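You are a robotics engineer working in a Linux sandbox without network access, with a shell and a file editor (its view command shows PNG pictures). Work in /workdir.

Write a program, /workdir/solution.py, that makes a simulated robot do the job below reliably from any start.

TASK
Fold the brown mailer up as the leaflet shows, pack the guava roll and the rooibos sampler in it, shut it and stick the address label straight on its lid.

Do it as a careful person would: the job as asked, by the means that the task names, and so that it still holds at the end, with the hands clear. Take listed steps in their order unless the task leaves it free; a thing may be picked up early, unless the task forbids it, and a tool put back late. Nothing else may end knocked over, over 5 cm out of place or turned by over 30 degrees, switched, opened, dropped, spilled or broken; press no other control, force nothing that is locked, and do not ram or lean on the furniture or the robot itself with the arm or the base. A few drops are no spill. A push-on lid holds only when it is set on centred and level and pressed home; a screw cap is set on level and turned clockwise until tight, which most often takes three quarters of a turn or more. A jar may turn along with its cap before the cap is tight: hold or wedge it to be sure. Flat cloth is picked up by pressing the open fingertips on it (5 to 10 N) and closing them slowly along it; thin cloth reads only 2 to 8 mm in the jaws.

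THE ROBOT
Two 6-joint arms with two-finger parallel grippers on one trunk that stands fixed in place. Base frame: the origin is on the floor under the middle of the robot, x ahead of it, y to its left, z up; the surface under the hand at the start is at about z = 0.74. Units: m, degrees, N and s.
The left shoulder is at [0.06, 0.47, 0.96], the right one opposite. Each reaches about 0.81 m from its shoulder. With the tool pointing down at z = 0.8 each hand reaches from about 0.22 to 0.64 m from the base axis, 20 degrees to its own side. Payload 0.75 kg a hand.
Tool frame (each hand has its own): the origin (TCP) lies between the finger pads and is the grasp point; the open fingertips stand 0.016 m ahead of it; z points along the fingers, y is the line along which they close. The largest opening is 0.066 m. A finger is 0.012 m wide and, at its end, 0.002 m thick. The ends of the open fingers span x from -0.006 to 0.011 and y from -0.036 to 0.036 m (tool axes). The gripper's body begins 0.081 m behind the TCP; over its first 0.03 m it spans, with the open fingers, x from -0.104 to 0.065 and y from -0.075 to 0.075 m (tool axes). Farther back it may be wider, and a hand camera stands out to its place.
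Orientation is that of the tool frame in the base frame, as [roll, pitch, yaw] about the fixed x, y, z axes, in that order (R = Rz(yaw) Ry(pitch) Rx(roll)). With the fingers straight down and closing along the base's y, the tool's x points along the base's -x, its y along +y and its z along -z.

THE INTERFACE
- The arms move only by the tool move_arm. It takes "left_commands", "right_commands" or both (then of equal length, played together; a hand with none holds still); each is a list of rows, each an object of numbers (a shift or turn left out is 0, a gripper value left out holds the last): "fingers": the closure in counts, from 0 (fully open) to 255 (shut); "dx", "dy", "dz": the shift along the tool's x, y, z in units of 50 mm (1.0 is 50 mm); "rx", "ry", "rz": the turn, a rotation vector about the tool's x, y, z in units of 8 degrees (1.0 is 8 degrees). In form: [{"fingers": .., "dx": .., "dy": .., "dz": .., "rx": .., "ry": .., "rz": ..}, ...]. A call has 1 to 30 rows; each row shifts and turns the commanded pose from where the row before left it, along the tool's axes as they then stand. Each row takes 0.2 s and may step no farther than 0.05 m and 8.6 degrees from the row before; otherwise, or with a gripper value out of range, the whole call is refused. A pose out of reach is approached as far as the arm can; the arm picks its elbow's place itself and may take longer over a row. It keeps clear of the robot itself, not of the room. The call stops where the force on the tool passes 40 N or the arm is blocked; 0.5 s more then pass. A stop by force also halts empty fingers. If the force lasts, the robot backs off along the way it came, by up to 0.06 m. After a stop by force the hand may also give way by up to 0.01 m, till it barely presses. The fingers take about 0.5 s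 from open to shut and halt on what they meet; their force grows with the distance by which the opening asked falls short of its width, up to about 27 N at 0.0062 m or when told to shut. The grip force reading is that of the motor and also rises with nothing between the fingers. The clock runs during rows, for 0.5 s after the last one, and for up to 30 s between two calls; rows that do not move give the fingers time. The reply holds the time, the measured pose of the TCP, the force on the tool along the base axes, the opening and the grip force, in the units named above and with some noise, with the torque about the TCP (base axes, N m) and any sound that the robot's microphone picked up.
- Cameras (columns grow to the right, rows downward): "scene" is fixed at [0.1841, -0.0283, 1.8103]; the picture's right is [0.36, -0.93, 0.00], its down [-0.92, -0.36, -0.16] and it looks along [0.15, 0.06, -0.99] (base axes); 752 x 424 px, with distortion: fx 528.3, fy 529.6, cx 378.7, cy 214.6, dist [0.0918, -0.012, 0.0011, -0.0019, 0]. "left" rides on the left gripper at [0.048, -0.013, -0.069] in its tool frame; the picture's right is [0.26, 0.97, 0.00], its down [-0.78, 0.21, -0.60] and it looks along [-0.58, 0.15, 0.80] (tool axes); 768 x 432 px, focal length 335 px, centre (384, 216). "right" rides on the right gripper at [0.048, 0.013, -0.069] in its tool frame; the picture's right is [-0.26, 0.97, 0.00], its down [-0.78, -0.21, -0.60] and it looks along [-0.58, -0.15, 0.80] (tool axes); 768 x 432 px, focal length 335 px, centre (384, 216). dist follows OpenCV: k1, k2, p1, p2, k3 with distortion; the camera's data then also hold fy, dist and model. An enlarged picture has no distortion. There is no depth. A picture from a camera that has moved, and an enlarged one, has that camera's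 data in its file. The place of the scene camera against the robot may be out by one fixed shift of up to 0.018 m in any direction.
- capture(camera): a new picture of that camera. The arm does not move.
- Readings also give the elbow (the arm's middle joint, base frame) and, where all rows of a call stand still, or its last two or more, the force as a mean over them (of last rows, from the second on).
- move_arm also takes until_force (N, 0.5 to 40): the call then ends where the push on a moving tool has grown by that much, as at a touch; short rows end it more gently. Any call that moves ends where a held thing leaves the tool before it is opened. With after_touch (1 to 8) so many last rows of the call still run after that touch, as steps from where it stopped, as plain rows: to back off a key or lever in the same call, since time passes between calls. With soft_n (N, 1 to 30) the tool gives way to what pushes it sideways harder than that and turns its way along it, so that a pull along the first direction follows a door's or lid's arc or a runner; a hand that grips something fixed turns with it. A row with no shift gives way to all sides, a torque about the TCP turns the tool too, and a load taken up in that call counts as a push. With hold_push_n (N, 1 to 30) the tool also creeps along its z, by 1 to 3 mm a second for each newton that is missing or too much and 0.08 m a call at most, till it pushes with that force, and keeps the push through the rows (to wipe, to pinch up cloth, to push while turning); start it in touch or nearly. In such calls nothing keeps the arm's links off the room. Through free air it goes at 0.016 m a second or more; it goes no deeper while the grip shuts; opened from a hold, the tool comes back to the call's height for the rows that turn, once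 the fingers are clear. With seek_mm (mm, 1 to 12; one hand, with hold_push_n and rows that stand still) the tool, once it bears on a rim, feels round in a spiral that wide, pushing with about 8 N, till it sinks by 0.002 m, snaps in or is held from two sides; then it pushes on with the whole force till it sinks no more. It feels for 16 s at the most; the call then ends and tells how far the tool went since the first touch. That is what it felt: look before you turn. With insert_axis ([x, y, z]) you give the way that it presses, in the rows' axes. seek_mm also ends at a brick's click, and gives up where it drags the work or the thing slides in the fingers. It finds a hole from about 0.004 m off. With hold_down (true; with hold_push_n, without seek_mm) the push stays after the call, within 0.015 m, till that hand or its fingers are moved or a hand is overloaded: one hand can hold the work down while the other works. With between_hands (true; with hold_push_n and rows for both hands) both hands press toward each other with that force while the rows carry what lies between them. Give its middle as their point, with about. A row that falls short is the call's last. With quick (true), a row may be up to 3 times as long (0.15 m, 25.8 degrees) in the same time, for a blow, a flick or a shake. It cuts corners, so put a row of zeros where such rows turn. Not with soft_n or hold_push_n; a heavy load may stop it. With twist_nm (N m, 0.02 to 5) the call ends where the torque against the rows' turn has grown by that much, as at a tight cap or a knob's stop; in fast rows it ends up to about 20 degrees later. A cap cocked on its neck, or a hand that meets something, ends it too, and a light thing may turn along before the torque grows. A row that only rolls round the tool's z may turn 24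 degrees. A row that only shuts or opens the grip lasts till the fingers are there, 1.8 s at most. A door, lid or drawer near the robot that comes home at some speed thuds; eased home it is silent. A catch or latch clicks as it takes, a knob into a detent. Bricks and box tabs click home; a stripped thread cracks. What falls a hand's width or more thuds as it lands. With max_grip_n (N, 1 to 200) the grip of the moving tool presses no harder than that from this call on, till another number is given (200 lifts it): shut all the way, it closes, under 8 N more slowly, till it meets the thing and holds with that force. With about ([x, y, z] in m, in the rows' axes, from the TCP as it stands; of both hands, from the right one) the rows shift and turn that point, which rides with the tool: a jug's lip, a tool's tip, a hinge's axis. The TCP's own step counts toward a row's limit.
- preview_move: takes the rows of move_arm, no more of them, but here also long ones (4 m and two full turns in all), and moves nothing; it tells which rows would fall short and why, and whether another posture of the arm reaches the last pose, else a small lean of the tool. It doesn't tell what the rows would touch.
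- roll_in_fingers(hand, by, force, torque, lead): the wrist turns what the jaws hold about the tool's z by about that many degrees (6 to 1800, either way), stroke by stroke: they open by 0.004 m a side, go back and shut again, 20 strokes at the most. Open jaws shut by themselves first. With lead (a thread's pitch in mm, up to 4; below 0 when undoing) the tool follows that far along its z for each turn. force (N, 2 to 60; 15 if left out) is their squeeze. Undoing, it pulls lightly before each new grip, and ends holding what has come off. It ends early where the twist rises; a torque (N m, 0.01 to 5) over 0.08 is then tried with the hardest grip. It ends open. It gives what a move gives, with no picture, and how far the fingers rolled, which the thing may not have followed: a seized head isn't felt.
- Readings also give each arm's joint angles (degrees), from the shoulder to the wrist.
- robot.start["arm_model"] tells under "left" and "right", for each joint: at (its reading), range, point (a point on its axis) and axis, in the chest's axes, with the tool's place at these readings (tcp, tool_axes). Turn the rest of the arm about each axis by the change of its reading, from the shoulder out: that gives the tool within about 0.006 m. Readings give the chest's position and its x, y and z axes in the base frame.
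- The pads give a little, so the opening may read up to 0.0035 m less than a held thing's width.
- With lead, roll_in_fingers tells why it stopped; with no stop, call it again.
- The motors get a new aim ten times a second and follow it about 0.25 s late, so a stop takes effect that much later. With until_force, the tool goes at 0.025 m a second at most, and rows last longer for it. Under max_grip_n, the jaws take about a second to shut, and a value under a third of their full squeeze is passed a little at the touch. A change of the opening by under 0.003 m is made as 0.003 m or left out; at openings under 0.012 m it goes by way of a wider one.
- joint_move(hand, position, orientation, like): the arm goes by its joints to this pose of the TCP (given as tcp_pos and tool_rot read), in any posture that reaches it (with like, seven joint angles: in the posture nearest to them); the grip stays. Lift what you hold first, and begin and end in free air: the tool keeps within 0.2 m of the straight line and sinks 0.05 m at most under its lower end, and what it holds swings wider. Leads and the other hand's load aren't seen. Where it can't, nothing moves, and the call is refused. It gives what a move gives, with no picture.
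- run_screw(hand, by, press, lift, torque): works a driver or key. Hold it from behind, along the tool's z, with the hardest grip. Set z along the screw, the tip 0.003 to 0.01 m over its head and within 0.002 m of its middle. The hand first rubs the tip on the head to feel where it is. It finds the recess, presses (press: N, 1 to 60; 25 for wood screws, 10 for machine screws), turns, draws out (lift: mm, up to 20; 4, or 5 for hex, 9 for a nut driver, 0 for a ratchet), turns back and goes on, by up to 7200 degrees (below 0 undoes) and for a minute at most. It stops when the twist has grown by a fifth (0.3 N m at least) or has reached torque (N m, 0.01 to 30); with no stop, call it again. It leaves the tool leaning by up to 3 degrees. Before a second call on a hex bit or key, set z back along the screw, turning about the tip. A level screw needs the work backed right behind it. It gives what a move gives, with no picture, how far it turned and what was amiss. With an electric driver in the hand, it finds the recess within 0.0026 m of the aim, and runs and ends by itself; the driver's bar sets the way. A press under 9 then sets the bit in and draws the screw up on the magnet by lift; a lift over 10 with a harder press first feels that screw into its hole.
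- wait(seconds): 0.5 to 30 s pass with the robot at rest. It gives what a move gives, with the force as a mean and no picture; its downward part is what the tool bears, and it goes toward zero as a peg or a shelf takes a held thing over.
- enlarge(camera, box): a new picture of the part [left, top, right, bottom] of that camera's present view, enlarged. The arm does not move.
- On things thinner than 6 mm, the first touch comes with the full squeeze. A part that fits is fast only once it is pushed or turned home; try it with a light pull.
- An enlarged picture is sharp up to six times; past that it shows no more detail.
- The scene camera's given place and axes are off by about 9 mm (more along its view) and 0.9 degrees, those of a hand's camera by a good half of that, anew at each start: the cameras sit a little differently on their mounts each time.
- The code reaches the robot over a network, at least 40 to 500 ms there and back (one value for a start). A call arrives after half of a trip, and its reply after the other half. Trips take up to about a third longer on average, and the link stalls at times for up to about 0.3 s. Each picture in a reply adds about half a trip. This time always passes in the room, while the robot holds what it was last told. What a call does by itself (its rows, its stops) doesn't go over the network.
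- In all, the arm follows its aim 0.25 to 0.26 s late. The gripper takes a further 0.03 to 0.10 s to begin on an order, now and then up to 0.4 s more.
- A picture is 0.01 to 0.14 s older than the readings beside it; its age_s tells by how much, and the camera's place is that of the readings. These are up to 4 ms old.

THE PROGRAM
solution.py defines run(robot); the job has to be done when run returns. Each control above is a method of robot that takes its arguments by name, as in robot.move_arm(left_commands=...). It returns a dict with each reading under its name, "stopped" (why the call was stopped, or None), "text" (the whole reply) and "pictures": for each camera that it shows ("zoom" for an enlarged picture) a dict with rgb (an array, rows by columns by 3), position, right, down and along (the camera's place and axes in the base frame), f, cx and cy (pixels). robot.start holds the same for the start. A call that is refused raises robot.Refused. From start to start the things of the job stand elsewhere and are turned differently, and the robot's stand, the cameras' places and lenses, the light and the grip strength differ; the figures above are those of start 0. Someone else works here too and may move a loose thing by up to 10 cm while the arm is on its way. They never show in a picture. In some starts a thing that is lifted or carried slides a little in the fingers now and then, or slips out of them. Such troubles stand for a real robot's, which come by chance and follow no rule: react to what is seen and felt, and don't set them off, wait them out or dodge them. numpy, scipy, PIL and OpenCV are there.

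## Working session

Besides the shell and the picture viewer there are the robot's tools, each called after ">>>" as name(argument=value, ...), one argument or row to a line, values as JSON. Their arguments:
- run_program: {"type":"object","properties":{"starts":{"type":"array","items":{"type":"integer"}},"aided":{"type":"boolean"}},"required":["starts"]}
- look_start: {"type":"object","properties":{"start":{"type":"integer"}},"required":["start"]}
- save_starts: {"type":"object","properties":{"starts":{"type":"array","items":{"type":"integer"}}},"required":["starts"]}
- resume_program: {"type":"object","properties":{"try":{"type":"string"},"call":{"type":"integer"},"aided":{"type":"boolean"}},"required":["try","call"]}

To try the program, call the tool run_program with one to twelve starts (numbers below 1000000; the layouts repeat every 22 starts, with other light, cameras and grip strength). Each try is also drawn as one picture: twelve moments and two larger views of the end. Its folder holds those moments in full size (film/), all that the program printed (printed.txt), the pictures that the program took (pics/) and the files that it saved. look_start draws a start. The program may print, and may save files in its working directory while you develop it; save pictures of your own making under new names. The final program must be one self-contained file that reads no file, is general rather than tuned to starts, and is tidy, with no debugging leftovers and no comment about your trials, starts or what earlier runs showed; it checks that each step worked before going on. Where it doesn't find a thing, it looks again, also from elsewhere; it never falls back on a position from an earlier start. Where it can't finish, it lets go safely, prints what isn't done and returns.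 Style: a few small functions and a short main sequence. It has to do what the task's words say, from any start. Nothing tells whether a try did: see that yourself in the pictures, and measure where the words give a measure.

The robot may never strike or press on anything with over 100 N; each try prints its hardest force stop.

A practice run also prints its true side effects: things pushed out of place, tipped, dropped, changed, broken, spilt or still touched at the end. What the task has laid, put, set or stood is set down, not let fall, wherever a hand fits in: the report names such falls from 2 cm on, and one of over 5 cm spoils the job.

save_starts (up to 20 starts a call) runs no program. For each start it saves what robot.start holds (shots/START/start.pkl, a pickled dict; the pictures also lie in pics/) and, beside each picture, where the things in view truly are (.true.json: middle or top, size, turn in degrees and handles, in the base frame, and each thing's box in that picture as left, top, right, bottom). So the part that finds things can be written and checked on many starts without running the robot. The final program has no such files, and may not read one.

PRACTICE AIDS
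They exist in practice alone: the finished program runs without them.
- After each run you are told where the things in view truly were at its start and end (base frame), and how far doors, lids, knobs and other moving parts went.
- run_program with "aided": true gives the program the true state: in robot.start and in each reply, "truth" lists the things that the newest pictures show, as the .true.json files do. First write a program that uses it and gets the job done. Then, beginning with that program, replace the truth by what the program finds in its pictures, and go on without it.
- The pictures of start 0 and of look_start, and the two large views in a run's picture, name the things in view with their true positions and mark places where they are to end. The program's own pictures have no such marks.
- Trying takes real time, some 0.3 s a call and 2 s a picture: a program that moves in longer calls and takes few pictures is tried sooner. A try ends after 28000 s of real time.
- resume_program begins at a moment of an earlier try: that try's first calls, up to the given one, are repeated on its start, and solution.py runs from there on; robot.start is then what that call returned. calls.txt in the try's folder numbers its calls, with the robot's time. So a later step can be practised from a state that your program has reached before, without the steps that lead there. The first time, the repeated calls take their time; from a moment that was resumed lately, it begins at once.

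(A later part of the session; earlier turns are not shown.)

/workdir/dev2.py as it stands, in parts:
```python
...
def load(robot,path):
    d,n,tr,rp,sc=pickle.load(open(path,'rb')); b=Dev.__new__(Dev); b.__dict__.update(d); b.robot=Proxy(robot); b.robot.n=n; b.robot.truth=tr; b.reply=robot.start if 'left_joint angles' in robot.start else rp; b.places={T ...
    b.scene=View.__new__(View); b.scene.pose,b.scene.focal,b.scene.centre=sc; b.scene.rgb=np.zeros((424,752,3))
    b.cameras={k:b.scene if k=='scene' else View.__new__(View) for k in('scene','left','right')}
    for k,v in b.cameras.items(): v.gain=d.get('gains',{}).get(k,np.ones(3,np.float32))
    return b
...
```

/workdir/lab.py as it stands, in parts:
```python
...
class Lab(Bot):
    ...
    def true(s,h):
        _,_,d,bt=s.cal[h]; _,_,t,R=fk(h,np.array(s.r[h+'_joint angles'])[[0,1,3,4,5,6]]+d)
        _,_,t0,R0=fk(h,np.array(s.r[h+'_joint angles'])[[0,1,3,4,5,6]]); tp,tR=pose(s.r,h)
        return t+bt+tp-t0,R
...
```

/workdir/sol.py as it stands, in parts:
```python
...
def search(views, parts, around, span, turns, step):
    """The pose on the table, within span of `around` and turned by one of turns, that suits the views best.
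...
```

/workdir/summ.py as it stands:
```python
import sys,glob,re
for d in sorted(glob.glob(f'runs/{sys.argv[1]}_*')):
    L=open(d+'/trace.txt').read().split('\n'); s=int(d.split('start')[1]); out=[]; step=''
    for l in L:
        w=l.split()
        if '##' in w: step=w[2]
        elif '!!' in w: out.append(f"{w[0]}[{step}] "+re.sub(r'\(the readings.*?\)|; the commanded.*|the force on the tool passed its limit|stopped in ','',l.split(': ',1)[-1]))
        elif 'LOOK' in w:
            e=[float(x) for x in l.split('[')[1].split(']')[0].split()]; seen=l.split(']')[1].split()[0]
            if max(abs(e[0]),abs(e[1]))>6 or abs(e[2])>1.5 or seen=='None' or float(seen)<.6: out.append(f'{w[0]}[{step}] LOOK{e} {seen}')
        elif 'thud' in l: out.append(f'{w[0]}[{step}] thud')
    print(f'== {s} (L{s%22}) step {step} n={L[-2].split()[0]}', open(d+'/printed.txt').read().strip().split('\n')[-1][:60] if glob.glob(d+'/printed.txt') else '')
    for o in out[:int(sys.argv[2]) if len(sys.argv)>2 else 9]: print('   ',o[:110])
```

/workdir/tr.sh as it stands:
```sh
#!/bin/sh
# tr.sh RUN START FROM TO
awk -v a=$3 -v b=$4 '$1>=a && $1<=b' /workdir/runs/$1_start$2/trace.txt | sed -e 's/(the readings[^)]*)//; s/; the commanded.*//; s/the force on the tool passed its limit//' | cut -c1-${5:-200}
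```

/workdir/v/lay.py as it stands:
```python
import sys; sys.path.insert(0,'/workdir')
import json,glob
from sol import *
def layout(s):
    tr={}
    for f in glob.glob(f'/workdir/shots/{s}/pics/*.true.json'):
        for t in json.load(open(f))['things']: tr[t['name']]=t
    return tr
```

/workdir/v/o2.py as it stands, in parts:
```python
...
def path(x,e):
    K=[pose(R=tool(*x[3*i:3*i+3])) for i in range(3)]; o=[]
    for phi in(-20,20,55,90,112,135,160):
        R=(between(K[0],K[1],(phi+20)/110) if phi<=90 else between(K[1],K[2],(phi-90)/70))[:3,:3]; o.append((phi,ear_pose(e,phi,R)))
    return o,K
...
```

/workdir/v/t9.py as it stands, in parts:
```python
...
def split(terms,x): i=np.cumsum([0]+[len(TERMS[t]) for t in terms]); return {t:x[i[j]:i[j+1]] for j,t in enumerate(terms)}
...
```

>>> run_program(
  starts=[110,111,112,115,122,129],
  aided=true,
)

```text
start 110: the program ran to its end; ended at 970 s after 814 calls; force stops 0; side effects: none; picture: runs/070_start110/film.png
truly, at the start (base frame, m): brown mailer middle [0.295, 0.048, 0.741], turned -63.0 degrees; guava roll middle [0.387, 0.362, 0.748], turned -71.0 degrees; brown mailer inside top [0.299, 0.05, 0.743], turned -63.0 degrees; rooibos sampler middle [0.238, 0.34, 0.749], turned -42.0 degrees; address label middle [0.528, -0.259, 0.815], turned -108.0 degrees; brown mailer right outer wall middle [0.351, -0.061, 0.741], turned to -0.0 degrees (shut 90.0, open 0.0); brown mailer right wall top middle [0.366, -0.091, 0.741], turned to 0.0 degrees (shut 90.0, open 0.0); brown mailer right back ear middle [0.423, -0.016, 0.741], turned to 0.0 degrees (shut 90.0, open 0.0); brown mailer right inner wall middle [0.38, -0.119, 0.741], turned to 0.0 degrees (shut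 90.0, open 0.0); brown mailer right front ear middle [0.272, -0.092, 0.741], turned to -0.0 degrees (shut 90.0, open 0.0); brown mailer back wall middle [0.372, 0.087, 0.741], turned to -0.0 degrees (shut 90.0, open 0.0); brown mailer front wall middle [0.219, 0.01, 0.741], turned to 0.0 degrees (shut 90.0, open 0.0); brown mailer right lid wing middle [0.495, 0.033, 0.741], turned to 0.0 degrees (shut 90.0, open 0.0); brown mailer lid middle [0.448, 0.125, 0.741], turned to -0.0 degrees (shut 90.0, open 0.0); brown mailer left outer wall middle [0.24, 0.158, 0.741], turned to -0.0 degrees (shut 90.0, open 0.0); brown mailer left back ear middle [0.319, 0.189, 0.741], turned to 0.0 degrees (shut 90.0, open 0.0)
truly, at the end (base frame, m): brown mailer middle [0.393, 0.043, 0.741], turned -88.0 degrees; guava roll middle [0.405, 0.039, 0.751], turned -90.0 degrees; brown mailer inside top [0.397, 0.043, 0.743], turned -88.0 degrees; rooibos sampler middle [0.238, 0.34, 0.749], turned -42.0 degrees; address label middle [0.528, -0.259, 0.815], turned -108.0 degrees; brown mailer left lid wing middle [0.442, 0.148, 0.856], turned to 12.0 degrees (shut 90.0, open 0.0); brown mailer right lid wing middle [0.453, -0.059, 0.856], turned to 0.1 degrees (shut 90.0, open 0.0); brown mailer left wall top middle [0.39, 0.133, 0.801], turned to 79.1 degrees (shut 90.0, open 0.0); brown mailer right wall top middle [0.395, -0.047, 0.801], turned to 85.9 degrees (shut 90.0, open 0.0); brown mailer left outer wall middle [0.39, 0.136, 0.771], turned to 89.6 degrees (shut 90.0, open 0.0); brown mailer right outer wall middle [0.395, -0.051, 0.771], turned to 89.5 degrees (shut 90.0, open 0.0); brown mailer left front ear middle [0.358, 0.132, 0.77], turned to 89.5 degrees (shut 90.0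, open 0.0); brown mailer left inner wall middle [0.39, 0.129, 0.773], turned to 100.1 degrees (shut 90.0, open 0.0); brown mailer right inner wall middle [0.395, -0.043, 0.772], turned to 93.3 degrees (shut 90.0, open 0.0); brown mailer left back ear middle [0.421, 0.134, 0.77], turned to 89.5 degrees (shut 90.0, open 0.0); label feeder middle [0.568, -0.272, 0.777], turned -108.0 degrees
truly, parts that move: brown mailer right outer wall turns from 90 (shut) to 0 (open) degrees: -0 at the start, -0 to 90.5 on the way, 89.5 at the end; brown mailer right wall top turns from 90 (shut) to 0 (open) degrees: 0 at the start, -0.2 to 99.1 on the way, 85.9 at the end; brown mailer right back ear turns from 90 (shut) to 0 (open) degrees: 0 at the start, -6.9 to 154.5 on the way, 89.5 at the end; brown mailer right inner wall turns from 90 (shut) to 0 (open) degrees: 0 at the start, 0 to 109.2 on the way, 93.3 at the end; brown mailer right front ear turns from 90 (shut) to 0 (open) degrees: -0 at the start, -8.1 to 158.6 on the way, 89.5 at the end; brown mailer back wall turns from 90 (shut) to 0 (open) degrees: -0 at the start, -0 to 92.3 on the way, 90.1 at the end; brown mailer front wall turns from 90 (shut) to 0 (open) degrees: 0 at the start, 0 to 140.3 on the way, 89.5 at the end; brown mailer right lid wing turns from 90 (shut) to 0 (open) degrees: 0 at the start, -1.8 to 7.6 on the way, 0.1 at the end
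81 Trying to lay the mailer square: the mailer did not come along
200 Trying to raise the back wall: the fingers do not have the wing
702 Trying to pack the guava roll: the guava roll has been moved
752 Trying to pack the guava roll: the guava roll is not in the mailer
779 Trying to pack the guava roll: the guava roll is not to be seen
806 Trying to pack the guava roll: the guava roll is not to be seen
FAILED 10 pack the guava roll

start 111: the program ran to its end; ended at 998 s after 721 calls; force stops 1, the hardest at 40 N; side effects: none; picture: runs/070_start111/film.png
truly, at the start (base frame, m): brown mailer middle [0.311, -0.003, 0.741], turned -95.0 degrees; guava roll middle [0.492, 0.204, 0.748], turned -67.0 degrees; brown mailer inside top [0.315, -0.004, 0.743], turned -95.0 degrees; rooibos sampler middle [0.326, 0.305, 0.749], turned -117.0 degrees; address label middle [0.241, -0.46, 0.815], turned -96.0 degrees; brown mailer right outer wall middle [0.301, -0.126, 0.741], turned to -0.0 degrees (shut 90.0, open 0.0); brown mailer right back ear middle [0.386, -0.125, 0.741], turned to 0.0 degrees (shut 90.0, open 0.0); brown mailer right wall top middle [0.298, -0.159, 0.741], turned to 0.0 degrees (shut 90.0, open 0.0); brown mailer right inner wall middle [0.296, -0.191, 0.741], turned to 0.0 degrees (shut 90.0, open 0.0); brown mailer back wall middle [0.397, -0.01, 0.741], turned to -0.0 degrees (shut 90.0, open 0.0); brown mailer right front ear middle [0.217, -0.111, 0.741], turned to -0.0 degrees (shut 90.0, open 0.0); brown mailer right lid wing middle [0.473, -0.12, 0.741], turned to 0.0 degrees (shut 90.0, open 0.0); brown mailer front wall middle [0.225, 0.004, 0.741], turned to 0.0 degrees (shut 90.0, open 0.0); brown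 mailer lid middle [0.481, -0.017, 0.741], turned to -0.0 degrees (shut 90.0, open 0.0); brown mailer left back ear middle [0.404, 0.104, 0.741], turned to 0.0 degrees (shut 90.0, open 0.0); brown mailer left front ear middle [0.236, 0.118, 0.741], turned to -0.0 degrees (shut 90.0, open 0.0)
truly, at the end (base frame, m): brown mailer middle [0.394, 0.096, 0.741], turned -87.0 degrees; guava roll middle [0.493, 0.275, 0.748], turned -66.0 degrees; brown mailer inside top [0.398, 0.097, 0.743], turned -87.0 degrees; rooibos sampler middle [0.326, 0.305, 0.749], turned -117.0 degrees; address label middle [0.241, -0.46, 0.815], turned -96.0 degrees; brown mailer right inner wall middle [0.404, -0.073, 0.783], turned to 0.8 degrees (shut 90.0, open 0.0); brown mailer left lid wing middle [0.439, 0.203, 0.856], turned to 5.9 degrees (shut 90.0, open 0.0); brown mailer right lid wing middle [0.452, -0.004, 0.856], turned to 3.2 degrees (shut 90.0, open 0.0); white plug middle [0.388, 0.418, 0.746], turned 168.0 degrees; brown mailer right wall top middle [0.403, -0.056, 0.755], turned to 48.8 degrees (shut 90.0, open 0.0); brown mailer left wall top middle [0.389, 0.187, 0.801], turned to 84.4 degrees (shut 90.0, open 0.0); blue plug middle [0.326, 0.46, 0.746], turned 168.0 degrees; brown mailer right outer wall middle [0.401, -0.026, 0.747], turned to 10.1 degrees (shut 90.0, open 0.0); brown mailer left outer wall middle [0.389, 0.19, 0.771], turned to 89.6 degrees (shut 90.0, open 0.0); brown mailer right front ear middle [0.367, 0.006, 0.77], turned to 92.5 degrees (shut 90.0, open 0.0); brown mailer left inner wall middle [0.389, 0.183, 0.772], turned to 94.9 degrees (shut 90.0, open 0.0)
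truly, parts that move: brown mailer right outer wall turns from 90 (shut) to 0 (open) degrees: -0 at the start, -0 to 58.4 on the way, 10.1 at the end; brown mailer right back ear turns from 90 (shut) to 0 (open) degrees: 0 at the start, -8 to 155.1 on the way, 91.6 at the end; brown mailer right wall top turns from 90 (shut) to 0 (open) degrees: 0 at the start, -0.2 to 83.1 on the way, 48.8 at the end; brown mailer right inner wall turns from 90 (shut) to 0 (open) degrees: 0 at the start, -1.3 to 9.8 on the way, 0.8 at the end; brown mailer back wall turns from 90 (shut) to 0 (open) degrees: -0 at the start, -0 to 92.2 on the way, 91.2 at the end; brown mailer right front ear turns from 90 (shut) to 0 (open) degrees: -0 at the start, -12 to 156.4 on the way, 92.5 at the end; brown mailer right lid wing turns from 90 (shut) to 0 (open) degrees: 0 at the start, -1.2 to 15.6 on the way, 3.2 at the end; brown mailer front wall turns from 90 (shut) to 0 (open) degrees: 0 at the start, 0 to 142.1 on the way, 89.2 at the end
489 Trying to fold the right side: stopped in row 17 (right hand): the force on the tool passed its limit at 40 N (the readings are from after the stop); the commanded pose is now the measured one
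625 Trying to fold the right side: the fingers do not have the side wall squeezed shut
667 Trying to fold the right side: the side does not come up
707 Trying to fold the right side: the side does not come up
FAILED 8 fold the right side

start 112: the program ran to its end; ended at 929 s after 762 calls; force stops 0; side effects: none; picture: runs/070_start112/film.png
truly, at the start (base frame, m): brown mailer middle [0.355, -0.009, 0.741], turned -117.0 degrees; guava roll middle [0.417, 0.327, 0.748], turned 60.0 degrees; brown mailer inside top [0.359, -0.011, 0.743], turned -117.0 degrees; rooibos sampler middle [0.297, 0.241, 0.749], turned -104.0 degrees; address label middle [0.305, -0.417, 0.815], turned -74.0 degrees; brown mailer right outer wall middle [0.299, -0.119, 0.741], turned to -0.0 degrees (shut 90.0, open 0.0); brown mailer right front ear middle [0.227, -0.072, 0.741], turned to -0.0 degrees (shut 90.0, open 0.0); brown mailer right wall top middle [0.284, -0.148, 0.741], turned to 0.0 degrees (shut 90.0, open 0.0); brown mailer left front ear middle [0.333, 0.132, 0.741], turned to -0.0 degrees (shut 90.0, open 0.0); brown mailer right inner wall middle [0.269, -0.176, 0.741], turned to 0.0 degrees (shut 90.0, open 0.0); brown mailer left outer wall middle [0.412, 0.1, 0.741], turned to -0.0 degrees (shut 90.0, open 0.0); brown mailer right back ear middle [0.378, -0.15, 0.741], turned to 0.0 degrees (shut 90.0, open 0.0); brown mailer front wall middle [0.279, 0.03, 0.741], turned to 0.0 degrees (shut 90.0, open 0.0); brown mailer left wall top middle [0.427, 0.129, 0.741], turned to 0.0 degrees (shut 90.0, open 0.0); brown mailer left inner wall middle [0.442, 0.158, 0.741], turned to 0.0 degrees (shut 90.0, open 0.0); brown mailer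 back wall middle [0.432, -0.049, 0.741], turned to -0.0 degrees (shut 90.0, open 0.0)
truly, at the end (base frame, m): brown mailer middle [0.396, 0.014, 0.741], turned -89.0 degrees; guava roll middle [0.407, 0.008, 0.751], turned -93.0 degrees; brown mailer inside top [0.4, 0.014, 0.743], turned -89.0 degrees; rooibos sampler middle [0.297, 0.241, 0.749], turned -104.0 degrees; address label middle [0.305, -0.417, 0.815], turned -74.0 degrees; brown mailer left lid wing middle [0.447, 0.118, 0.856], turned to 10.7 degrees (shut 90.0, open 0.0); brown mailer right lid wing middle [0.455, -0.089, 0.856], turned to 0.3 degrees (shut 90.0, open 0.0); brown mailer right wall top middle [0.397, -0.076, 0.801], turned to 82.4 degrees (shut 90.0, open 0.0); brown mailer left wall top middle [0.394, 0.104, 0.801], turned to 85.8 degrees (shut 90.0, open 0.0); brown mailer right outer wall middle [0.397, -0.079, 0.771], turned to 89.6 degrees (shut 90.0, open 0.0); brown mailer left outer wall middle [0.394, 0.108, 0.771], turned to 89.5 degrees (shut 90.0, open 0.0); label feeder middle [0.345, -0.405, 0.777], turned -74.0 degrees; brown mailer left front ear middle [0.363, 0.104, 0.77], turned to 89.5 degrees (shut 90.0, open 0.0); brown mailer right inner wall middle [0.397, -0.072, 0.772], turned to 96.8 degrees (shut 90.0, open 0.0); brown mailer left inner wall middle [0.394, 0.101, 0.772], turned to 93.5 degrees (shut 90.0, open 0.0); brown mailer left back ear middle [0.426, 0.105, 0.77], turned to 89.5 degrees (shut 90.0, open 0.0)
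truly, parts that move: brown mailer right outer wall turns from 90 (shut) to 0 (open) degrees: -0 at the start, -0 to 90.5 on the way, 89.6 at the end; brown mailer right front ear turns from 90 (shut) to 0 (open) degrees: -0 at the start, -13.8 to 158.1 on the way, 89.5 at the end; brown mailer right wall top turns from 90 (shut) to 0 (open) degrees: 0 at the start, -0.2 to 98.8 on the way, 82.4 at the end; brown mailer left front ear turns from 90 (shut) to 0 (open) degrees: -0 at the start, -13.8 to 151.1 on the way, 89.5 at the end; brown mailer right inner wall turns from 90 (shut) to 0 (open) degrees: 0 at the start, 0 to 101.6 on the way, 96.8 at the end; brown mailer left outer wall turns from 90 (shut) to 0 (open) degrees: -0 at the start, -1 to 90.6 on the way, 89.5 at the end; brown mailer right back ear turns from 90 (shut) to 0 (open) degrees: 0 at the start, -7.6 to 158.5 on the way, 89.5 at the end; brown mailer front wall turns from 90 (shut) to 0 (open) degrees: 0 at the start, 0 to 142.9 on the way, 89.4 at the end
78 Trying to lay the mailer square: the mailer did not come along
673 Trying to pack the guava roll: the guava roll is not in the mailer
700 Trying to pack the guava roll: the guava roll is not to be seen
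727 Trying to pack the guava roll: the guava roll is not to be seen
754 Trying to pack the guava roll: the guava roll is not to be seen
FAILED 10 pack the guava roll

start 115: the program ran to its end; ended at 862 s after 771 calls; force stops 2, the hardest at 46 N; side effects: none; picture: runs/070_start115/film.png
truly, at the start (base frame, m): brown mailer middle [0.284, -0.131, 0.741], turned -119.0 degrees; guava roll middle [0.528, 0.207, 0.748], turned 27.0 degrees; brown mailer inside top [0.287, -0.133, 0.743], turned -119.0 degrees; rooibos sampler middle [0.323, 0.231, 0.749], turned -140.0 degrees; address label middle [0.296, -0.539, 0.815], turned -101.0 degrees; brown mailer left inner wall middle [0.374, 0.034, 0.741], turned to 0.0 degrees (shut 90.0, open 0.0); brown mailer left wall top middle [0.359, 0.005, 0.741], turned to 0.0 degrees (shut 90.0, open 0.0); brown mailer left front ear middle [0.265, 0.01, 0.741], turned to -0.0 degrees (shut 90.0, open 0.0); brown mailer left outer wall middle [0.343, -0.023, 0.741], turned to -0.0 degrees (shut 90.0, open 0.0); brown mailer right lid wing middle [0.385, -0.304, 0.741], turned to 0.0 degrees (shut 90.0, open 0.0); brown mailer lid middle [0.434, -0.213, 0.741], turned to -0.0 degrees (shut 90.0, open 0.0); brown mailer tuck flap middle [0.504, -0.252, 0.741], turned to -0.0 degrees (shut 90.0, open 0.0); brown mailer left back ear middle [0.413, -0.071, 0.741], turned to 0.0 degrees (shut 90.0, open 0.0); brown mailer right back ear middle [0.303, -0.273, 0.741], turned to 0.0 degrees (shut 90.0, open 0.0); brown mailer back wall middle [0.36, -0.173, 0.741], turned to -0.0 degrees (shut 90.0, open 0.0); brown mailer front wall middle [0.209, -0.09, 0.741], turned to 0.0 degrees (shut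 90.0, open 0.0)
truly, at the end (base frame, m): brown mailer middle [0.396, -0.008, 0.741], turned -89.0 degrees; guava roll middle [0.531, 0.241, 0.748], turned 20.0 degrees; brown mailer inside top [0.4, -0.008, 0.743], turned -89.0 degrees; rooibos sampler middle [0.323, 0.231, 0.749], turned -140.0 degrees; address label middle [0.296, -0.539, 0.815], turned -101.0 degrees; brown mailer left lid wing middle [0.444, 0.096, 0.856], turned to 12.4 degrees (shut 90.0, open 0.0); brown mailer right lid wing middle [0.452, -0.111, 0.856], turned to 0.4 degrees (shut 90.0, open 0.0); brown mailer left wall top middle [0.394, 0.082, 0.801], turned to 88.2 degrees (shut 90.0, open 0.0); white plug middle [0.381, 0.356, 0.746], turned 170.0 degrees; brown mailer right wall top middle [0.397, -0.098, 0.801], turned to 82.0 degrees (shut 90.0, open 0.0); brown mailer left outer wall middle [0.394, 0.086, 0.771], turned to 89.5 degrees (shut 90.0, open 0.0); brown mailer right outer wall middle [0.397, -0.101, 0.771], turned to 89.6 degrees (shut 90.0, open 0.0); brown mailer left front ear middle [0.363, 0.082, 0.769], turned to 89.5 degrees (shut 90.0, open 0.0); brown mailer left inner wall middle [0.394, 0.079, 0.772], turned to 91.1 degrees (shut 90.0, open 0.0); brown mailer right inner wall middle [0.397, -0.094, 0.772], turned to 97.2 degrees (shut 90.0, open 0.0); brown mailer left back ear middle [0.425, 0.083, 0.769], turned to 89.5 degrees (shut 90.0, open 0.0)
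truly, parts that move: brown mailer left inner wall turns from 90 (shut) to 0 (open) degrees: 0 at the start, 0 to 111 on the way, 91.1 at the end; brown mailer left wall top turns from 90 (shut) to 0 (open) degrees: 0 at the start, 0 to 92.6 on the way, 88.2 at the end; brown mailer left front ear turns from 90 (shut) to 0 (open) degrees: -0 at the start, -12.5 to 153.2 on the way, 89.5 at the end; brown mailer left outer wall turns from 90 (shut) to 0 (open) degrees: -0 at the start, -0 to 90.6 on the way, 89.5 at the end; brown mailer right lid wing turns from 90 (shut) to 0 (open) degrees: 0 at the start, -1.5 to 7.4 on the way, 0.4 at the end; brown mailer lid turns from 90 (shut) to 0 (open) degrees: -0 at the start, -2 to 11.9 on the way, 0.5 at the end; brown mailer tuck flap turns from 90 (shut) to 0 (open) degrees: -0 at the start, -0 to 0.1 on the way, 0.1 at the end; brown mailer left back ear turns from 90 (shut) to 0 (open) degrees: 0 at the start, -10.1 to 154 on the way, 89.5 at the end
64 Trying to find the other things and make room: stopped in row 5 (left hand): the force on the tool passed its limit at 40 N (the readings are from after the stop); the commanded pose is now the measured one
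113 Trying to lay the mailer square: stopped in row 6 (right hand): the force on the tool passed its limit at 46 N (the readings are from after the stop); the commanded pose is now the measured one
695 Trying to pack the guava roll: the guava roll has been moved
718 Trying to pack the guava roll: the guava roll has been moved
738 Trying to pack the guava roll: the guava roll has been moved
761 Trying to pack the guava roll: the guava roll has been moved
FAILED 10 pack the guava roll

start 122: the program ran to its end; ended at 892 s after 755 calls; force stops 0; side effects: none; picture: runs/070_start122/film.png
truly, at the start (base frame, m): brown mailer middle [0.319, -0.14, 0.741], turned -121.0 degrees; guava roll middle [0.534, 0.146, 0.748], turned -96.0 degrees; brown mailer inside top [0.323, -0.142, 0.743], turned -121.0 degrees; rooibos sampler middle [0.353, 0.22, 0.749], turned -41.0 degrees; address label middle [0.295, -0.448, 0.815], turned -99.0 degrees; brown mailer right lid wing middle [0.414, -0.317, 0.741], turned to 0.0 degrees (shut 90.0, open 0.0); brown mailer lid middle [0.466, -0.227, 0.741], turned to -0.0 degrees (shut 90.0, open 0.0); brown mailer right back ear middle [0.334, -0.282, 0.741], turned to 0.0 degrees (shut 90.0, open 0.0); brown mailer back wall middle [0.393, -0.184, 0.741], turned to -0.0 degrees (shut 90.0, open 0.0); brown mailer tuck flap middle [0.535, -0.268, 0.741], turned to -0.0 degrees (shut 90.0, open 0.0); label feeder middle [0.336, -0.454, 0.777], turned -99.0 degrees; brown mailer right outer wall middle [0.257, -0.246, 0.741], turned to -0.0 degrees (shut 90.0, open 0.0); brown mailer left lid wing middle [0.519, -0.138, 0.741], turned to 0.0 degrees (shut 90.0, open 0.0); brown mailer right wall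 top middle [0.24, -0.275, 0.741], turned to 0.0 degrees (shut 90.0, open 0.0); brown mailer right inner wall middle [0.223, -0.302, 0.741], turned to 0.0 degrees (shut 90.0, open 0.0); brown mailer left back ear middle [0.45, -0.085, 0.741], turned to 0.0 degrees (shut 90.0, open 0.0)
truly, at the end (base frame, m): brown mailer middle [0.396, -0.022, 0.741], turned -88.0 degrees; guava roll middle [0.409, -0.022, 0.751], turned -90.0 degrees; brown mailer inside top [0.4, -0.022, 0.743], turned -88.0 degrees; rooibos sampler middle [0.352, 0.257, 0.749], turned -38.0 degrees; address label middle [0.295, -0.448, 0.815], turned -99.0 degrees; brown mailer left lid wing middle [0.446, 0.083, 0.856], turned to 12.1 degrees (shut 90.0, open 0.0); brown mailer right lid wing middle [0.457, -0.124, 0.856], turned to -0.4 degrees (shut 90.0, open 0.0); brown mailer right wall top middle [0.398, -0.112, 0.801], turned to 81.7 degrees (shut 90.0, open 0.0); brown mailer left wall top middle [0.393, 0.068, 0.801], turned to 79.2 degrees (shut 90.0, open 0.0); brown mailer right outer wall middle [0.399, -0.115, 0.771], turned to 89.6 degrees (shut 90.0, open 0.0); brown mailer left outer wall middle [0.393, 0.072, 0.771], turned to 89.6 degrees (shut 90.0, open 0.0); brown mailer left front ear middle [0.361, 0.067, 0.77], turned to 89.5 degrees (shut 90.0, open 0.0); brown mailer right inner wall middle [0.398, -0.108, 0.772], turned to 97.6 degrees (shut 90.0, open 0.0); brown mailer left inner wall middle [0.393, 0.064, 0.773], turned to 100.0 degrees (shut 90.0, open 0.0); brown mailer left back ear middle [0.424, 0.069, 0.77], turned to 89.5 degrees (shut 90.0, open 0.0); label feeder middle [0.336, -0.454, 0.777], turned -99.0 degrees
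truly, parts that move: brown mailer right lid wing turns from 90 (shut) to 0 (open) degrees: 0 at the start, -1.2 to 8.3 on the way, -0.4 at the end; brown mailer lid turns from 90 (shut) to 0 (open) degrees: -0 at the start, -2.1 to 12 on the way, -1.4 at the end; brown mailer right back ear turns from 90 (shut) to 0 (open) degrees: 0 at the start, -6.7 to 153.7 on the way, 89.5 at the end; brown mailer back wall turns from 90 (shut) to 0 (open) degrees: -0 at the start, -0 to 92.4 on the way, 90 at the end; brown mailer tuck flap turns from 90 (shut) to 0 (open) degrees: -0 at the start, -0 to 0.1 on the way, 0.1 at the end; brown mailer right outer wall turns from 90 (shut) to 0 (open) degrees: -0 at the start, -0 to 90.4 on the way, 89.6 at the end; brown mailer left lid wing turns from 90 (shut) to 0 (open) degrees: 0 at the start, -5.8 to 43.7 on the way, 12.1 at the end; brown mailer right wall top turns from 90 (shut) to 0 (open) degrees: 0 at the start, -0.1 to 98.9 on the way, 81.7 at the end
643 Trying to pack the guava roll: the guava roll has been moved
693 Trying to pack the guava roll: the guava roll is not in the mailer
720 Trying to pack the guava roll: the guava roll is not to be seen
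747 Trying to pack the guava roll: the guava roll is not to be seen
FAILED 10 pack the guava roll

start 129: the program ran to its end; ended at 1066 s after 664 calls; force stops 0; side effects: none; picture: runs/070_start129/film.png
truly, at the start (base frame, m): brown mailer middle [0.295, -0.061, 0.741], turned -73.0 degrees; guava roll middle [0.489, 0.389, 0.748], turned -117.0 degrees; brown mailer inside top [0.299, -0.06, 0.743], turned -73.0 degrees; rooibos sampler middle [0.238, 0.302, 0.749], turned -64.0 degrees; address label middle [0.407, -0.339, 0.815], turned -78.0 degrees; brown mailer left lid wing middle [0.428, 0.089, 0.741], turned to 0.0 degrees (shut 90.0, open 0.0); brown mailer front wall middle [0.213, -0.087, 0.741], turned to 0.0 degrees (shut 90.0, open 0.0); brown mailer left back ear middle [0.342, 0.074, 0.741], turned to 0.0 degrees (shut 90.0, open 0.0); brown mailer right outer wall middle [0.332, -0.179, 0.741], turned to -0.0 degrees (shut 90.0, open 0.0); dryer leaflet middle [0.691, 0.205, 0.873], turned 93.0 degrees; brown mailer right front ear middle [0.248, -0.196, 0.741], turned to -0.0 degrees (shut 90.0, open 0.0); brown mailer back wall middle [0.377, -0.036, 0.741], turned to -0.0 degrees (shut 90.0, open 0.0); brown mailer right wall top middle [0.342, -0.21, 0.741], turned to 0.0 degrees (shut 90.0, open 0.0); brown mailer right back ear middle [0.41, -0.146, 0.741], turned to 0.0 degrees (shut 90.0, open 0.0); brown mailer left inner wall middle [0.239, 0.118, 0.741], turned to 0.0 degrees (shut 90.0, open 0.0); brown mailer left outer wall middle [0.259, 0.056, 0.741], turned to -0.0 degrees (shut 90.0, open 0.0)
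truly, at the end (base frame, m): brown mailer middle [0.397, 0.036, 0.741], turned -92.0 degrees; guava roll middle [0.489, 0.389, 0.748], turned -117.0 degrees; brown mailer inside top [0.401, 0.036, 0.743], turned -92.0 degrees; rooibos sampler middle [0.238, 0.302, 0.749], turned -64.0 degrees; address label middle [0.407, -0.339, 0.815], turned -78.0 degrees; brown mailer right inner wall middle [0.39, -0.142, 0.783], turned to 0.9 degrees (shut 90.0, open 0.0); brown mailer right lid wing middle [0.442, -0.069, 0.856], turned to 8.5 degrees (shut 90.0, open 0.0); brown mailer left lid wing middle [0.451, 0.138, 0.856], turned to 5.7 degrees (shut 90.0, open 0.0); brown mailer right wall top middle [0.391, -0.114, 0.767], turned to 4.1 degrees (shut 90.0, open 0.0); label feeder middle [0.448, -0.33, 0.777], turned -78.0 degrees; brown mailer left wall top middle [0.401, 0.127, 0.801], turned to 84.5 degrees (shut 90.0, open 0.0); brown mailer right outer wall middle [0.392, -0.084, 0.754], turned to 24.0 degrees (shut 90.0, open 0.0); brown mailer left outer wall middle [0.401, 0.13, 0.771], turned to 89.6 degrees (shut 90.0, open 0.0); brown mailer left front ear middle [0.369, 0.128, 0.77], turned to 89.5 degrees (shut 90.0, open 0.0); brown mailer left inner wall middle [0.4, 0.123, 0.772], turned to 94.7 degrees (shut 90.0, open 0.0); brown mailer right front ear middle [0.362, -0.052, 0.77], turned to 90.6 degrees (shut 90.0, open 0.0)
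truly, parts that move: brown mailer left lid wing turns from 90 (shut) to 0 (open) degrees: 0 at the start, -5.1 to 42.6 on the way, 5.7 at the end; brown mailer front wall turns from 90 (shut) to 0 (open) degrees: 0 at the start, 0 to 139.7 on the way, 89.7 at the end; brown mailer left back ear turns from 90 (shut) to 0 (open) degrees: 0 at the start, -10.1 to 153.9 on the way, 89.5 at the end; brown mailer right outer wall turns from 90 (shut) to 0 (open) degrees: -0 at the start, -0 to 58.5 on the way, 24 at the end; brown mailer right front ear turns from 90 (shut) to 0 (open) degrees: -0 at the start, -6.9 to 157.1 on the way, 90.6 at the end; brown mailer back wall turns from 90 (shut) to 0 (open) degrees: -0 at the start, -0 to 92.4 on the way, 91.3 at the end; brown mailer right wall top turns from 90 (shut) to 0 (open) degrees: 0 at the start, -0.2 to 15.2 on the way, 4.1 at the end; brown mailer right back ear turns from 90 (shut) to 0 (open) degrees: 0 at the start, -10.1 to 154.6 on the way, 90 at the end
506 Trying to fold the right side: the fingers do not have the side wall squeezed shut
568 Trying to fold the right side: the fingers do not have the side wall squeezed shut
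610 Trying to fold the right side: the side does not come up
650 Trying to fold the right side: the side does not come up
FAILED 8 fold the right side
```

```bash
cd /workdir; python summ.py 070 14 | grep -v "guava\|^== "; grep -c SHORT runs/070*/trace.txt | tr '\n' ' '; echo; ./tr.sh 070 129 420 490 150 | grep -v "^[0-9]* fold_ears"
```

```text
    81[2] the mailer did not come along
    200[4] the fingers do not have the wing
    489[8] row 17 (right hand):  at 40 N 
    565[8] LOOK[-1.1, 0.9, -0.2] 0.59
    605[8] LOOK[-1.6, 1.8, 0.2] 0.59
    625[8] the fingers do not have the side wall squeezed shut
    667[8] the side does not come up
    707[8] the side does not come up
    78[2] the mailer did not come along
    244[4] LOOK[-1.5, -0.1, -0.2] 0.59
    64[1] row 5 (left hand):  at 40 N 
    113[2] row 6 (right hand):  at 46 N 
    192[4] LOOK[-2.3, -6.7, -0.0] 0.79
    211[4] LOOK[-2.8, -5.3, -0.7] 0.57
    242[4] LOOK[-1.0, -6.9, -0.1] 0.85
    255[5] LOOK[-1.1, -7.6, -0.2] 0.7
    277[5] LOOK[-0.8, -6.2, -0.2] 0.9
    280[6] LOOK[-0.9, -6.1, -0.2] 0.91
    293[6] LOOK[-0.4, -6.4, -0.3] 0.73
    341[6] LOOK[0.0, -6.9, -0.1] 0.69
    398[6] LOOK[-0.7, -6.5, -0.0] 0.99
    401[7] LOOK[-0.6, -6.5, -0.0] 0.99
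    424[7] LOOK[-1.1, -6.6, -0.1] 0.99
    427[8] LOOK[-1.0, -6.6, -0.1] 0.99
    438[8] LOOK[-1.6, -6.3, -0.2] 0.69
    486[8] LOOK[-2.0, -6.3, -0.4] 0.67
runs/070_start110/trace.txt:0 runs/070_start111/trace.txt:0 runs/070_start112/trace.txt:0 runs/070_start115/trace.txt:0 runs/070_start122/trace.txt:0 runs/070_start129/trace.txt:0 
421 stand_by:783 L(-255,-21,160)e(-0,-1,-0)F(5,10,1)g65.9 B(1,6,1,0) 
424 shift:1074 LOOK [-1.1 -6.6 -0.1] 0.99 wallb=88 lid=1 wallf=87 wingL=16 outerL=89 innerL=95 | LG=14 LWT=89 LbE=90 LfE=90 LiW=90 LoW=90
424 ## 8 fold the right side t=722 box (394,40,-90)
427 fold_side:1207 LOOK [-1.  -6.6 -0.1] 0.99 wallb=88 lid=1 wallf=87 wingL=16 outerL=89 innerL=95 | LG=14 LWT=89 LbE=90 LfE=90 LiW=90 LoW=90
429 grip_wall:1058 L(-89,-18,97)e(1,0,2)F(-9,-8,0)g39.9 B(1,7,1,0) 
431 grip_wall:1059 L(-89,-18,31)e(1,-0,3)F(3,2,4)g39.9 B(1,7,1,0) 
433 grip_wall:1060 L(-89,-17,29)e(1,1,1)F(2,3,4)g8.4 B(3,7,2,0) 
435 steady:1083 L(-89,-17,29)e(1,1,2)F(-2,-4,12)g8.4 B(3,7,1,0) 
438 steady:1088 LOOK [-1.6 -6.3 -0.2] 0.69 wallb=88 lid=0 wallf=87 wingL=16 outerL=93 innerL=97 | LG=14 LWT=89 LbE=90 LfE=90 LiW=92 LoW=90 bW=88 fW=88
456 straighte:1119 R(116,104,120)e(4,-1,-4)F(7,-12,2)g0.0 B(1,8,1,1) 
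458 straighte:1120 R(116,49,121)e(4,1,-3)F(-7,15,-5)g0.0 B(1,7,2,0) Lid=6 RG=8 bW=91 
460 straighte:1121 R(168,103,120)e(3,-2,-4)F(-6,13,-6)g0.0 B(1,7,1,0) Lid=2 RG=1 
462 straighte:1124 R(79,-81,49)e(1,-1,1)F(8,-6,2)g0.0 B(1,7,1,0) RfE=92 
464 straighte:1125 R(79,-57,49)e(1,-2,1)F(12,-11,6)g0.0 B(-0,9,1,1) fW=91 
466 straighte:1126 R(141,-85,81)e(1,-0,1)F(-9,6,-6)g0.0 B(-0,9,1,1) 
468 raise_sid:1143 R(191,-3,98)e(1,0,0)F(6,-7,-0)g65.7 B(-0,9,1,1) 
470 raise_sid:1144 R(196,-5,27)e(-0,-0,1)F(8,-7,4)g65.7 B(-0,9,1,1) 
472 rub_up:768 R(198,-6,14)e(1,-0,0)F(5,-3,4)g65.7 B(-0,9,1,1) 
474 rub_up:770 R(196,-6,3)e(-1,0,1)F(6,-6,5)g65.9 B(-0,9,1,1) 
476 rub_up:771 R(182,-3,3)e(10,3,1)F(20,-10,9)g65.9 B(-0,9,1,1) 
478 rub_up:773 R(174,-0,42)e(-4,1,2)F(-3,8,-5)g65.9 B(-2,10,1,1) RWT=12 RiW=12 RoW=6 
480 raise_sid:1146 R(87,22,119)e(32,26,-0)F(37,-9,8)g66.1 B(-11,21,4,6)t1 RoW=58 
481 raise_sid:1147 B(-12,22,4,6)t1 RG=5 RWT=15 
483 raise_sid:1148 R(188,-4,111)e(2,-0,-0)F(-9,8,-3)g65.7 B(-9,14,1,1) RG=1 RWT=4 RiW=1 
486 raise_sid:1149 LOOK [-2.  -6.3 -0.4] 0.67 wallb=91 lid=-2 wallf=92 wingL=11 outerL=88 innerL=98 outerR=32 | LG=12 LWT=89 LbE=90 LfE=90 LiW=92 LoW=
488 straddle_:1169 R(247,-14,69)e(1,-1,0)F(-2,1,4)g65.7 B(2,6,1,0) 
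490 straddle_:1170 R(87,-15,70)e(1,1,0)F(10,-6,3)g65.7 B(2,6,1,0) RoW=29 
```

```bash
cd /workdir && cat > v/state_at.py <<'E'
import glob,re,sys
pat,keys=sys.argv[1],sys.argv[2].split(',')
for d in sorted(sum([glob.glob(f'runs/{r}_*') for r in sys.argv[3:]],[])):
    st={}
    for l in open(d+'/trace.txt'):
        old=dict(st); st.update({k:int(v) for k,v in re.findall(r' (\w+)=(-?\d+)',l.split('|')[-1])})
        if re.search(pat,l): print(d[5:],l.split()[0],(re.search(r'[LR]\(.*?\)e\(.*?\)',l) or [''])[0],*[f'{k}={old.get(k,0)}'+(f'>{st[k]}' if st.get(k,0)!=old.get(k,0) else '') for k in keys])
E
python v/state_at.py 'raise_sid:11(31|46)' bW,Lid,LG,RG,LoW,RoW 065 070 | grep '>'; grep -n "wing" start0/pics/000_scene.true.json | head -0; python - <<'E'
import json
for t in json.load(open('/workdir/shots/0/pics/000_scene.true.json')):
    if isinstance(t,dict) and any(k in t['name'] for k in('right lid wing','right inner','right wall top','right outer','right back ear','tuck')): print({k:v for k,v in t.items() if k in('name','size','centre')})
E
```

```text
065_start111 421 L(-60,-0,121)e(-4,3,2) bW=82 Lid=-1 LG=14 RG=0 LoW=0>85 RoW=0
065_start112 341 L(-58,-1,119)e(-3,2,0) bW=83 Lid=-1 LG=14 RG=0 LoW=1>86 RoW=1
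065_start115 477 L(-59,-1,119)e(-3,2,-0) bW=83 Lid=0 LG=12 RG=0 LoW=0>85 RoW=0
065_start122 423 L(-58,-1,119)e(-2,3,-1) bW=82 Lid=2 LG=15 RG=0 LoW=0>86 RoW=0
065_start129 322 L(-59,-1,119)e(-4,2,-0) bW=83 Lid=0 LG=16 RG=0 LoW=0>86 RoW=0
070_start110 437 L(-59,-0,121)e(-3,3,2) bW=81 Lid=0 LG=12 RG=0 LoW=6>84 RoW=3
070_start111 489 R(88,23,116)e(0,0,0) bW=91 Lid=1 LG=13 RG=1 LoW=90 RoW=7>57
070_start122 378 L(-58,-0,118)e(-3,3,-1) bW=81 Lid=2 LG=12 RG=0 LoW=3>81 RoW=3
070_start129 480 R(87,22,119)e(32,26,-0) bW=91 Lid=2 LG=14 RG=1 LoW=90 RoW=6>58grep: start0/pics/000_scene.true.json: No such file or directory
```

```bash
cd /workdir && python v/state_at.py 'raise_sid:11(31|46)' bW,fW,Lid,RG,RbE,RfE,RoW 065 070 | grep ' R('; python - <<'E'
import sys; sys.path[:0]=['/workdir','/workdir/v']
from lay import layout
for n,t in layout(0).items():
    if any(k in n for k in('right lid wing','right inner','right wall top','right outer','right back ear','tuck')): print({k:v for k,v in t.items() if k in('name','size')})
E
./tr.sh 070 111 463 490 130
```

```text
065_start110 474 R(56,-3,119)e(1,0,-0) bW=91 fW=91 Lid=1 RG=1 RbE=92 RfE=91 RoW=1
065_start122 553 R(57,-2,119)e(2,1,-0) bW=91 fW=91 Lid=1 RG=1 RbE=93 RfE=92 RoW=0
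070_start110 594 R(58,-2,120)e(2,1,1) bW=91 fW=91 Lid=1 RG=1 RbE=92 RfE=93 RoW=6
070_start111 489 R(88,23,116)e(0,0,0) bW=91 fW=91 Lid=1 RG=1 RbE=92 RfE=92 RoW=7>57
070_start111 559 R(57,-2,117)e(2,1,-2) bW=90 fW=91 Lid=1 RG=1 RbE=92 RfE=92 RoW=10
070_start111 579 R(56,-2,118)e(1,1,-1) bW=91 fW=91 Lid=1 RG=1 RbE=92 RfE=92 RoW=10
070_start111 599 R(57,-3,116)e(2,1,-3) bW=91 fW=91 Lid=1 RG=1 RbE=92 RfE=92 RoW=9
070_start112 539 R(59,-2,119)e(4,1,-0) bW=91 fW=91 Lid=1 RG=1 RbE=93 RfE=94 RoW=6
070_start115 551 R(58,-3,119)e(2,1,-0) bW=91 fW=91 Lid=1 RG=1 RbE=92 RfE=91 RoW=6
070_start115 571 R(57,-3,119)e(2,0,-0) bW=91 fW=91 Lid=1 RG=1 RbE=92 RfE=91 RoW=4
070_start115 591 R(58,-2,119)e(2,2,-0) bW=91 fW=91 Lid=1 RG=1 RbE=92 RfE=91 RoW=4
070_start122 535 R(58,-1,118)e(2,2,-2) bW=91 fW=91 Lid=1 RG=1 RbE=90 RfE=97 RoW=3
070_start129 480 R(87,22,119)e(32,26,-0) bW=91 fW=91 Lid=2 RG=1 RbE=90 RfE=92 RoW=6>58
{'name': 'brown mailer right outer wall'}
{'name': 'brown mailer right back ear'}
{'name': 'brown mailer right wall top'}
{'name': 'brown mailer right inner wall'}
{'name': 'brown mailer right lid wing'}
463 fold_ears:1111 R(166,1,79)e(1,1,-1)F(-7,8,-7)g0.0 B(2,0,1,0) 
465 straighte:1119 R(115,105,121)e(3,0,-3)F(9,-15,4)g0.0 B(2,0,1,0) 
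467 straighte:1120 R(115,51,121)e(3,3,-3)F(-8,16,-6)g0.0 B(2,0,2,0) Lid=5 RG=7 bW=91 
469 straighte:1121 R(168,106,120)e(3,1,-4)F(-7,16,-6)g0.0 B(2,0,1,0) Lid=1 RG=1 
471 straighte:1124 R(79,-78,48)e(1,2,0)F(12,-6,2)g0.0 B(2,0,1,0) RfE=92 
473 straighte:1125 R(79,-56,48)e(1,-1,-0)F(13,-12,5)g0.0 B(1,2,2,1) fW=91 
475 straighte:1126 R(141,-84,80)e(1,1,0)F(-9,5,-5)g0.0 B(1,3,1,1) 
477 raise_sid:1143 R(192,-2,96)e(2,1,-1)F(8,-10,0)g66.1 B(1,2,1,1) 
479 raise_sid:1144 R(197,-4,26)e(1,1,0)F(7,-8,4)g66.1 B(1,2,1,1) 
481 rub_up:768 R(197,-5,14)e(0,1,-0)F(9,-8,3)g66.1 B(1,2,1,1) 
483 rub_up:770 R(195,-5,4)e(-1,1,1)F(6,-5,7)g66.1 B(1,2,1,1) 
485 rub_up:771 R(185,-1,2)e(14,5,0)F(26,-14,14)g66.1 B(-0,3,1,1) 
487 rub_up:773 R(176,2,42)e(-6,2,2)F(-3,9,-5)g66.1 B(-3,6,1,1) RWT=10 RiW=10 RoW=7 
489 raise_sid:1146 R(88,23,116)e(0,0,0)F(-8,7,3)g66.1 B(-13,15,2,5)t1 RWT=19 RoW=57  STOP stopped in row 17 (right hand):  at 40 N
489 !! Trying to fold the right side: stopped in row 17 (right hand):  at 40 N 
```

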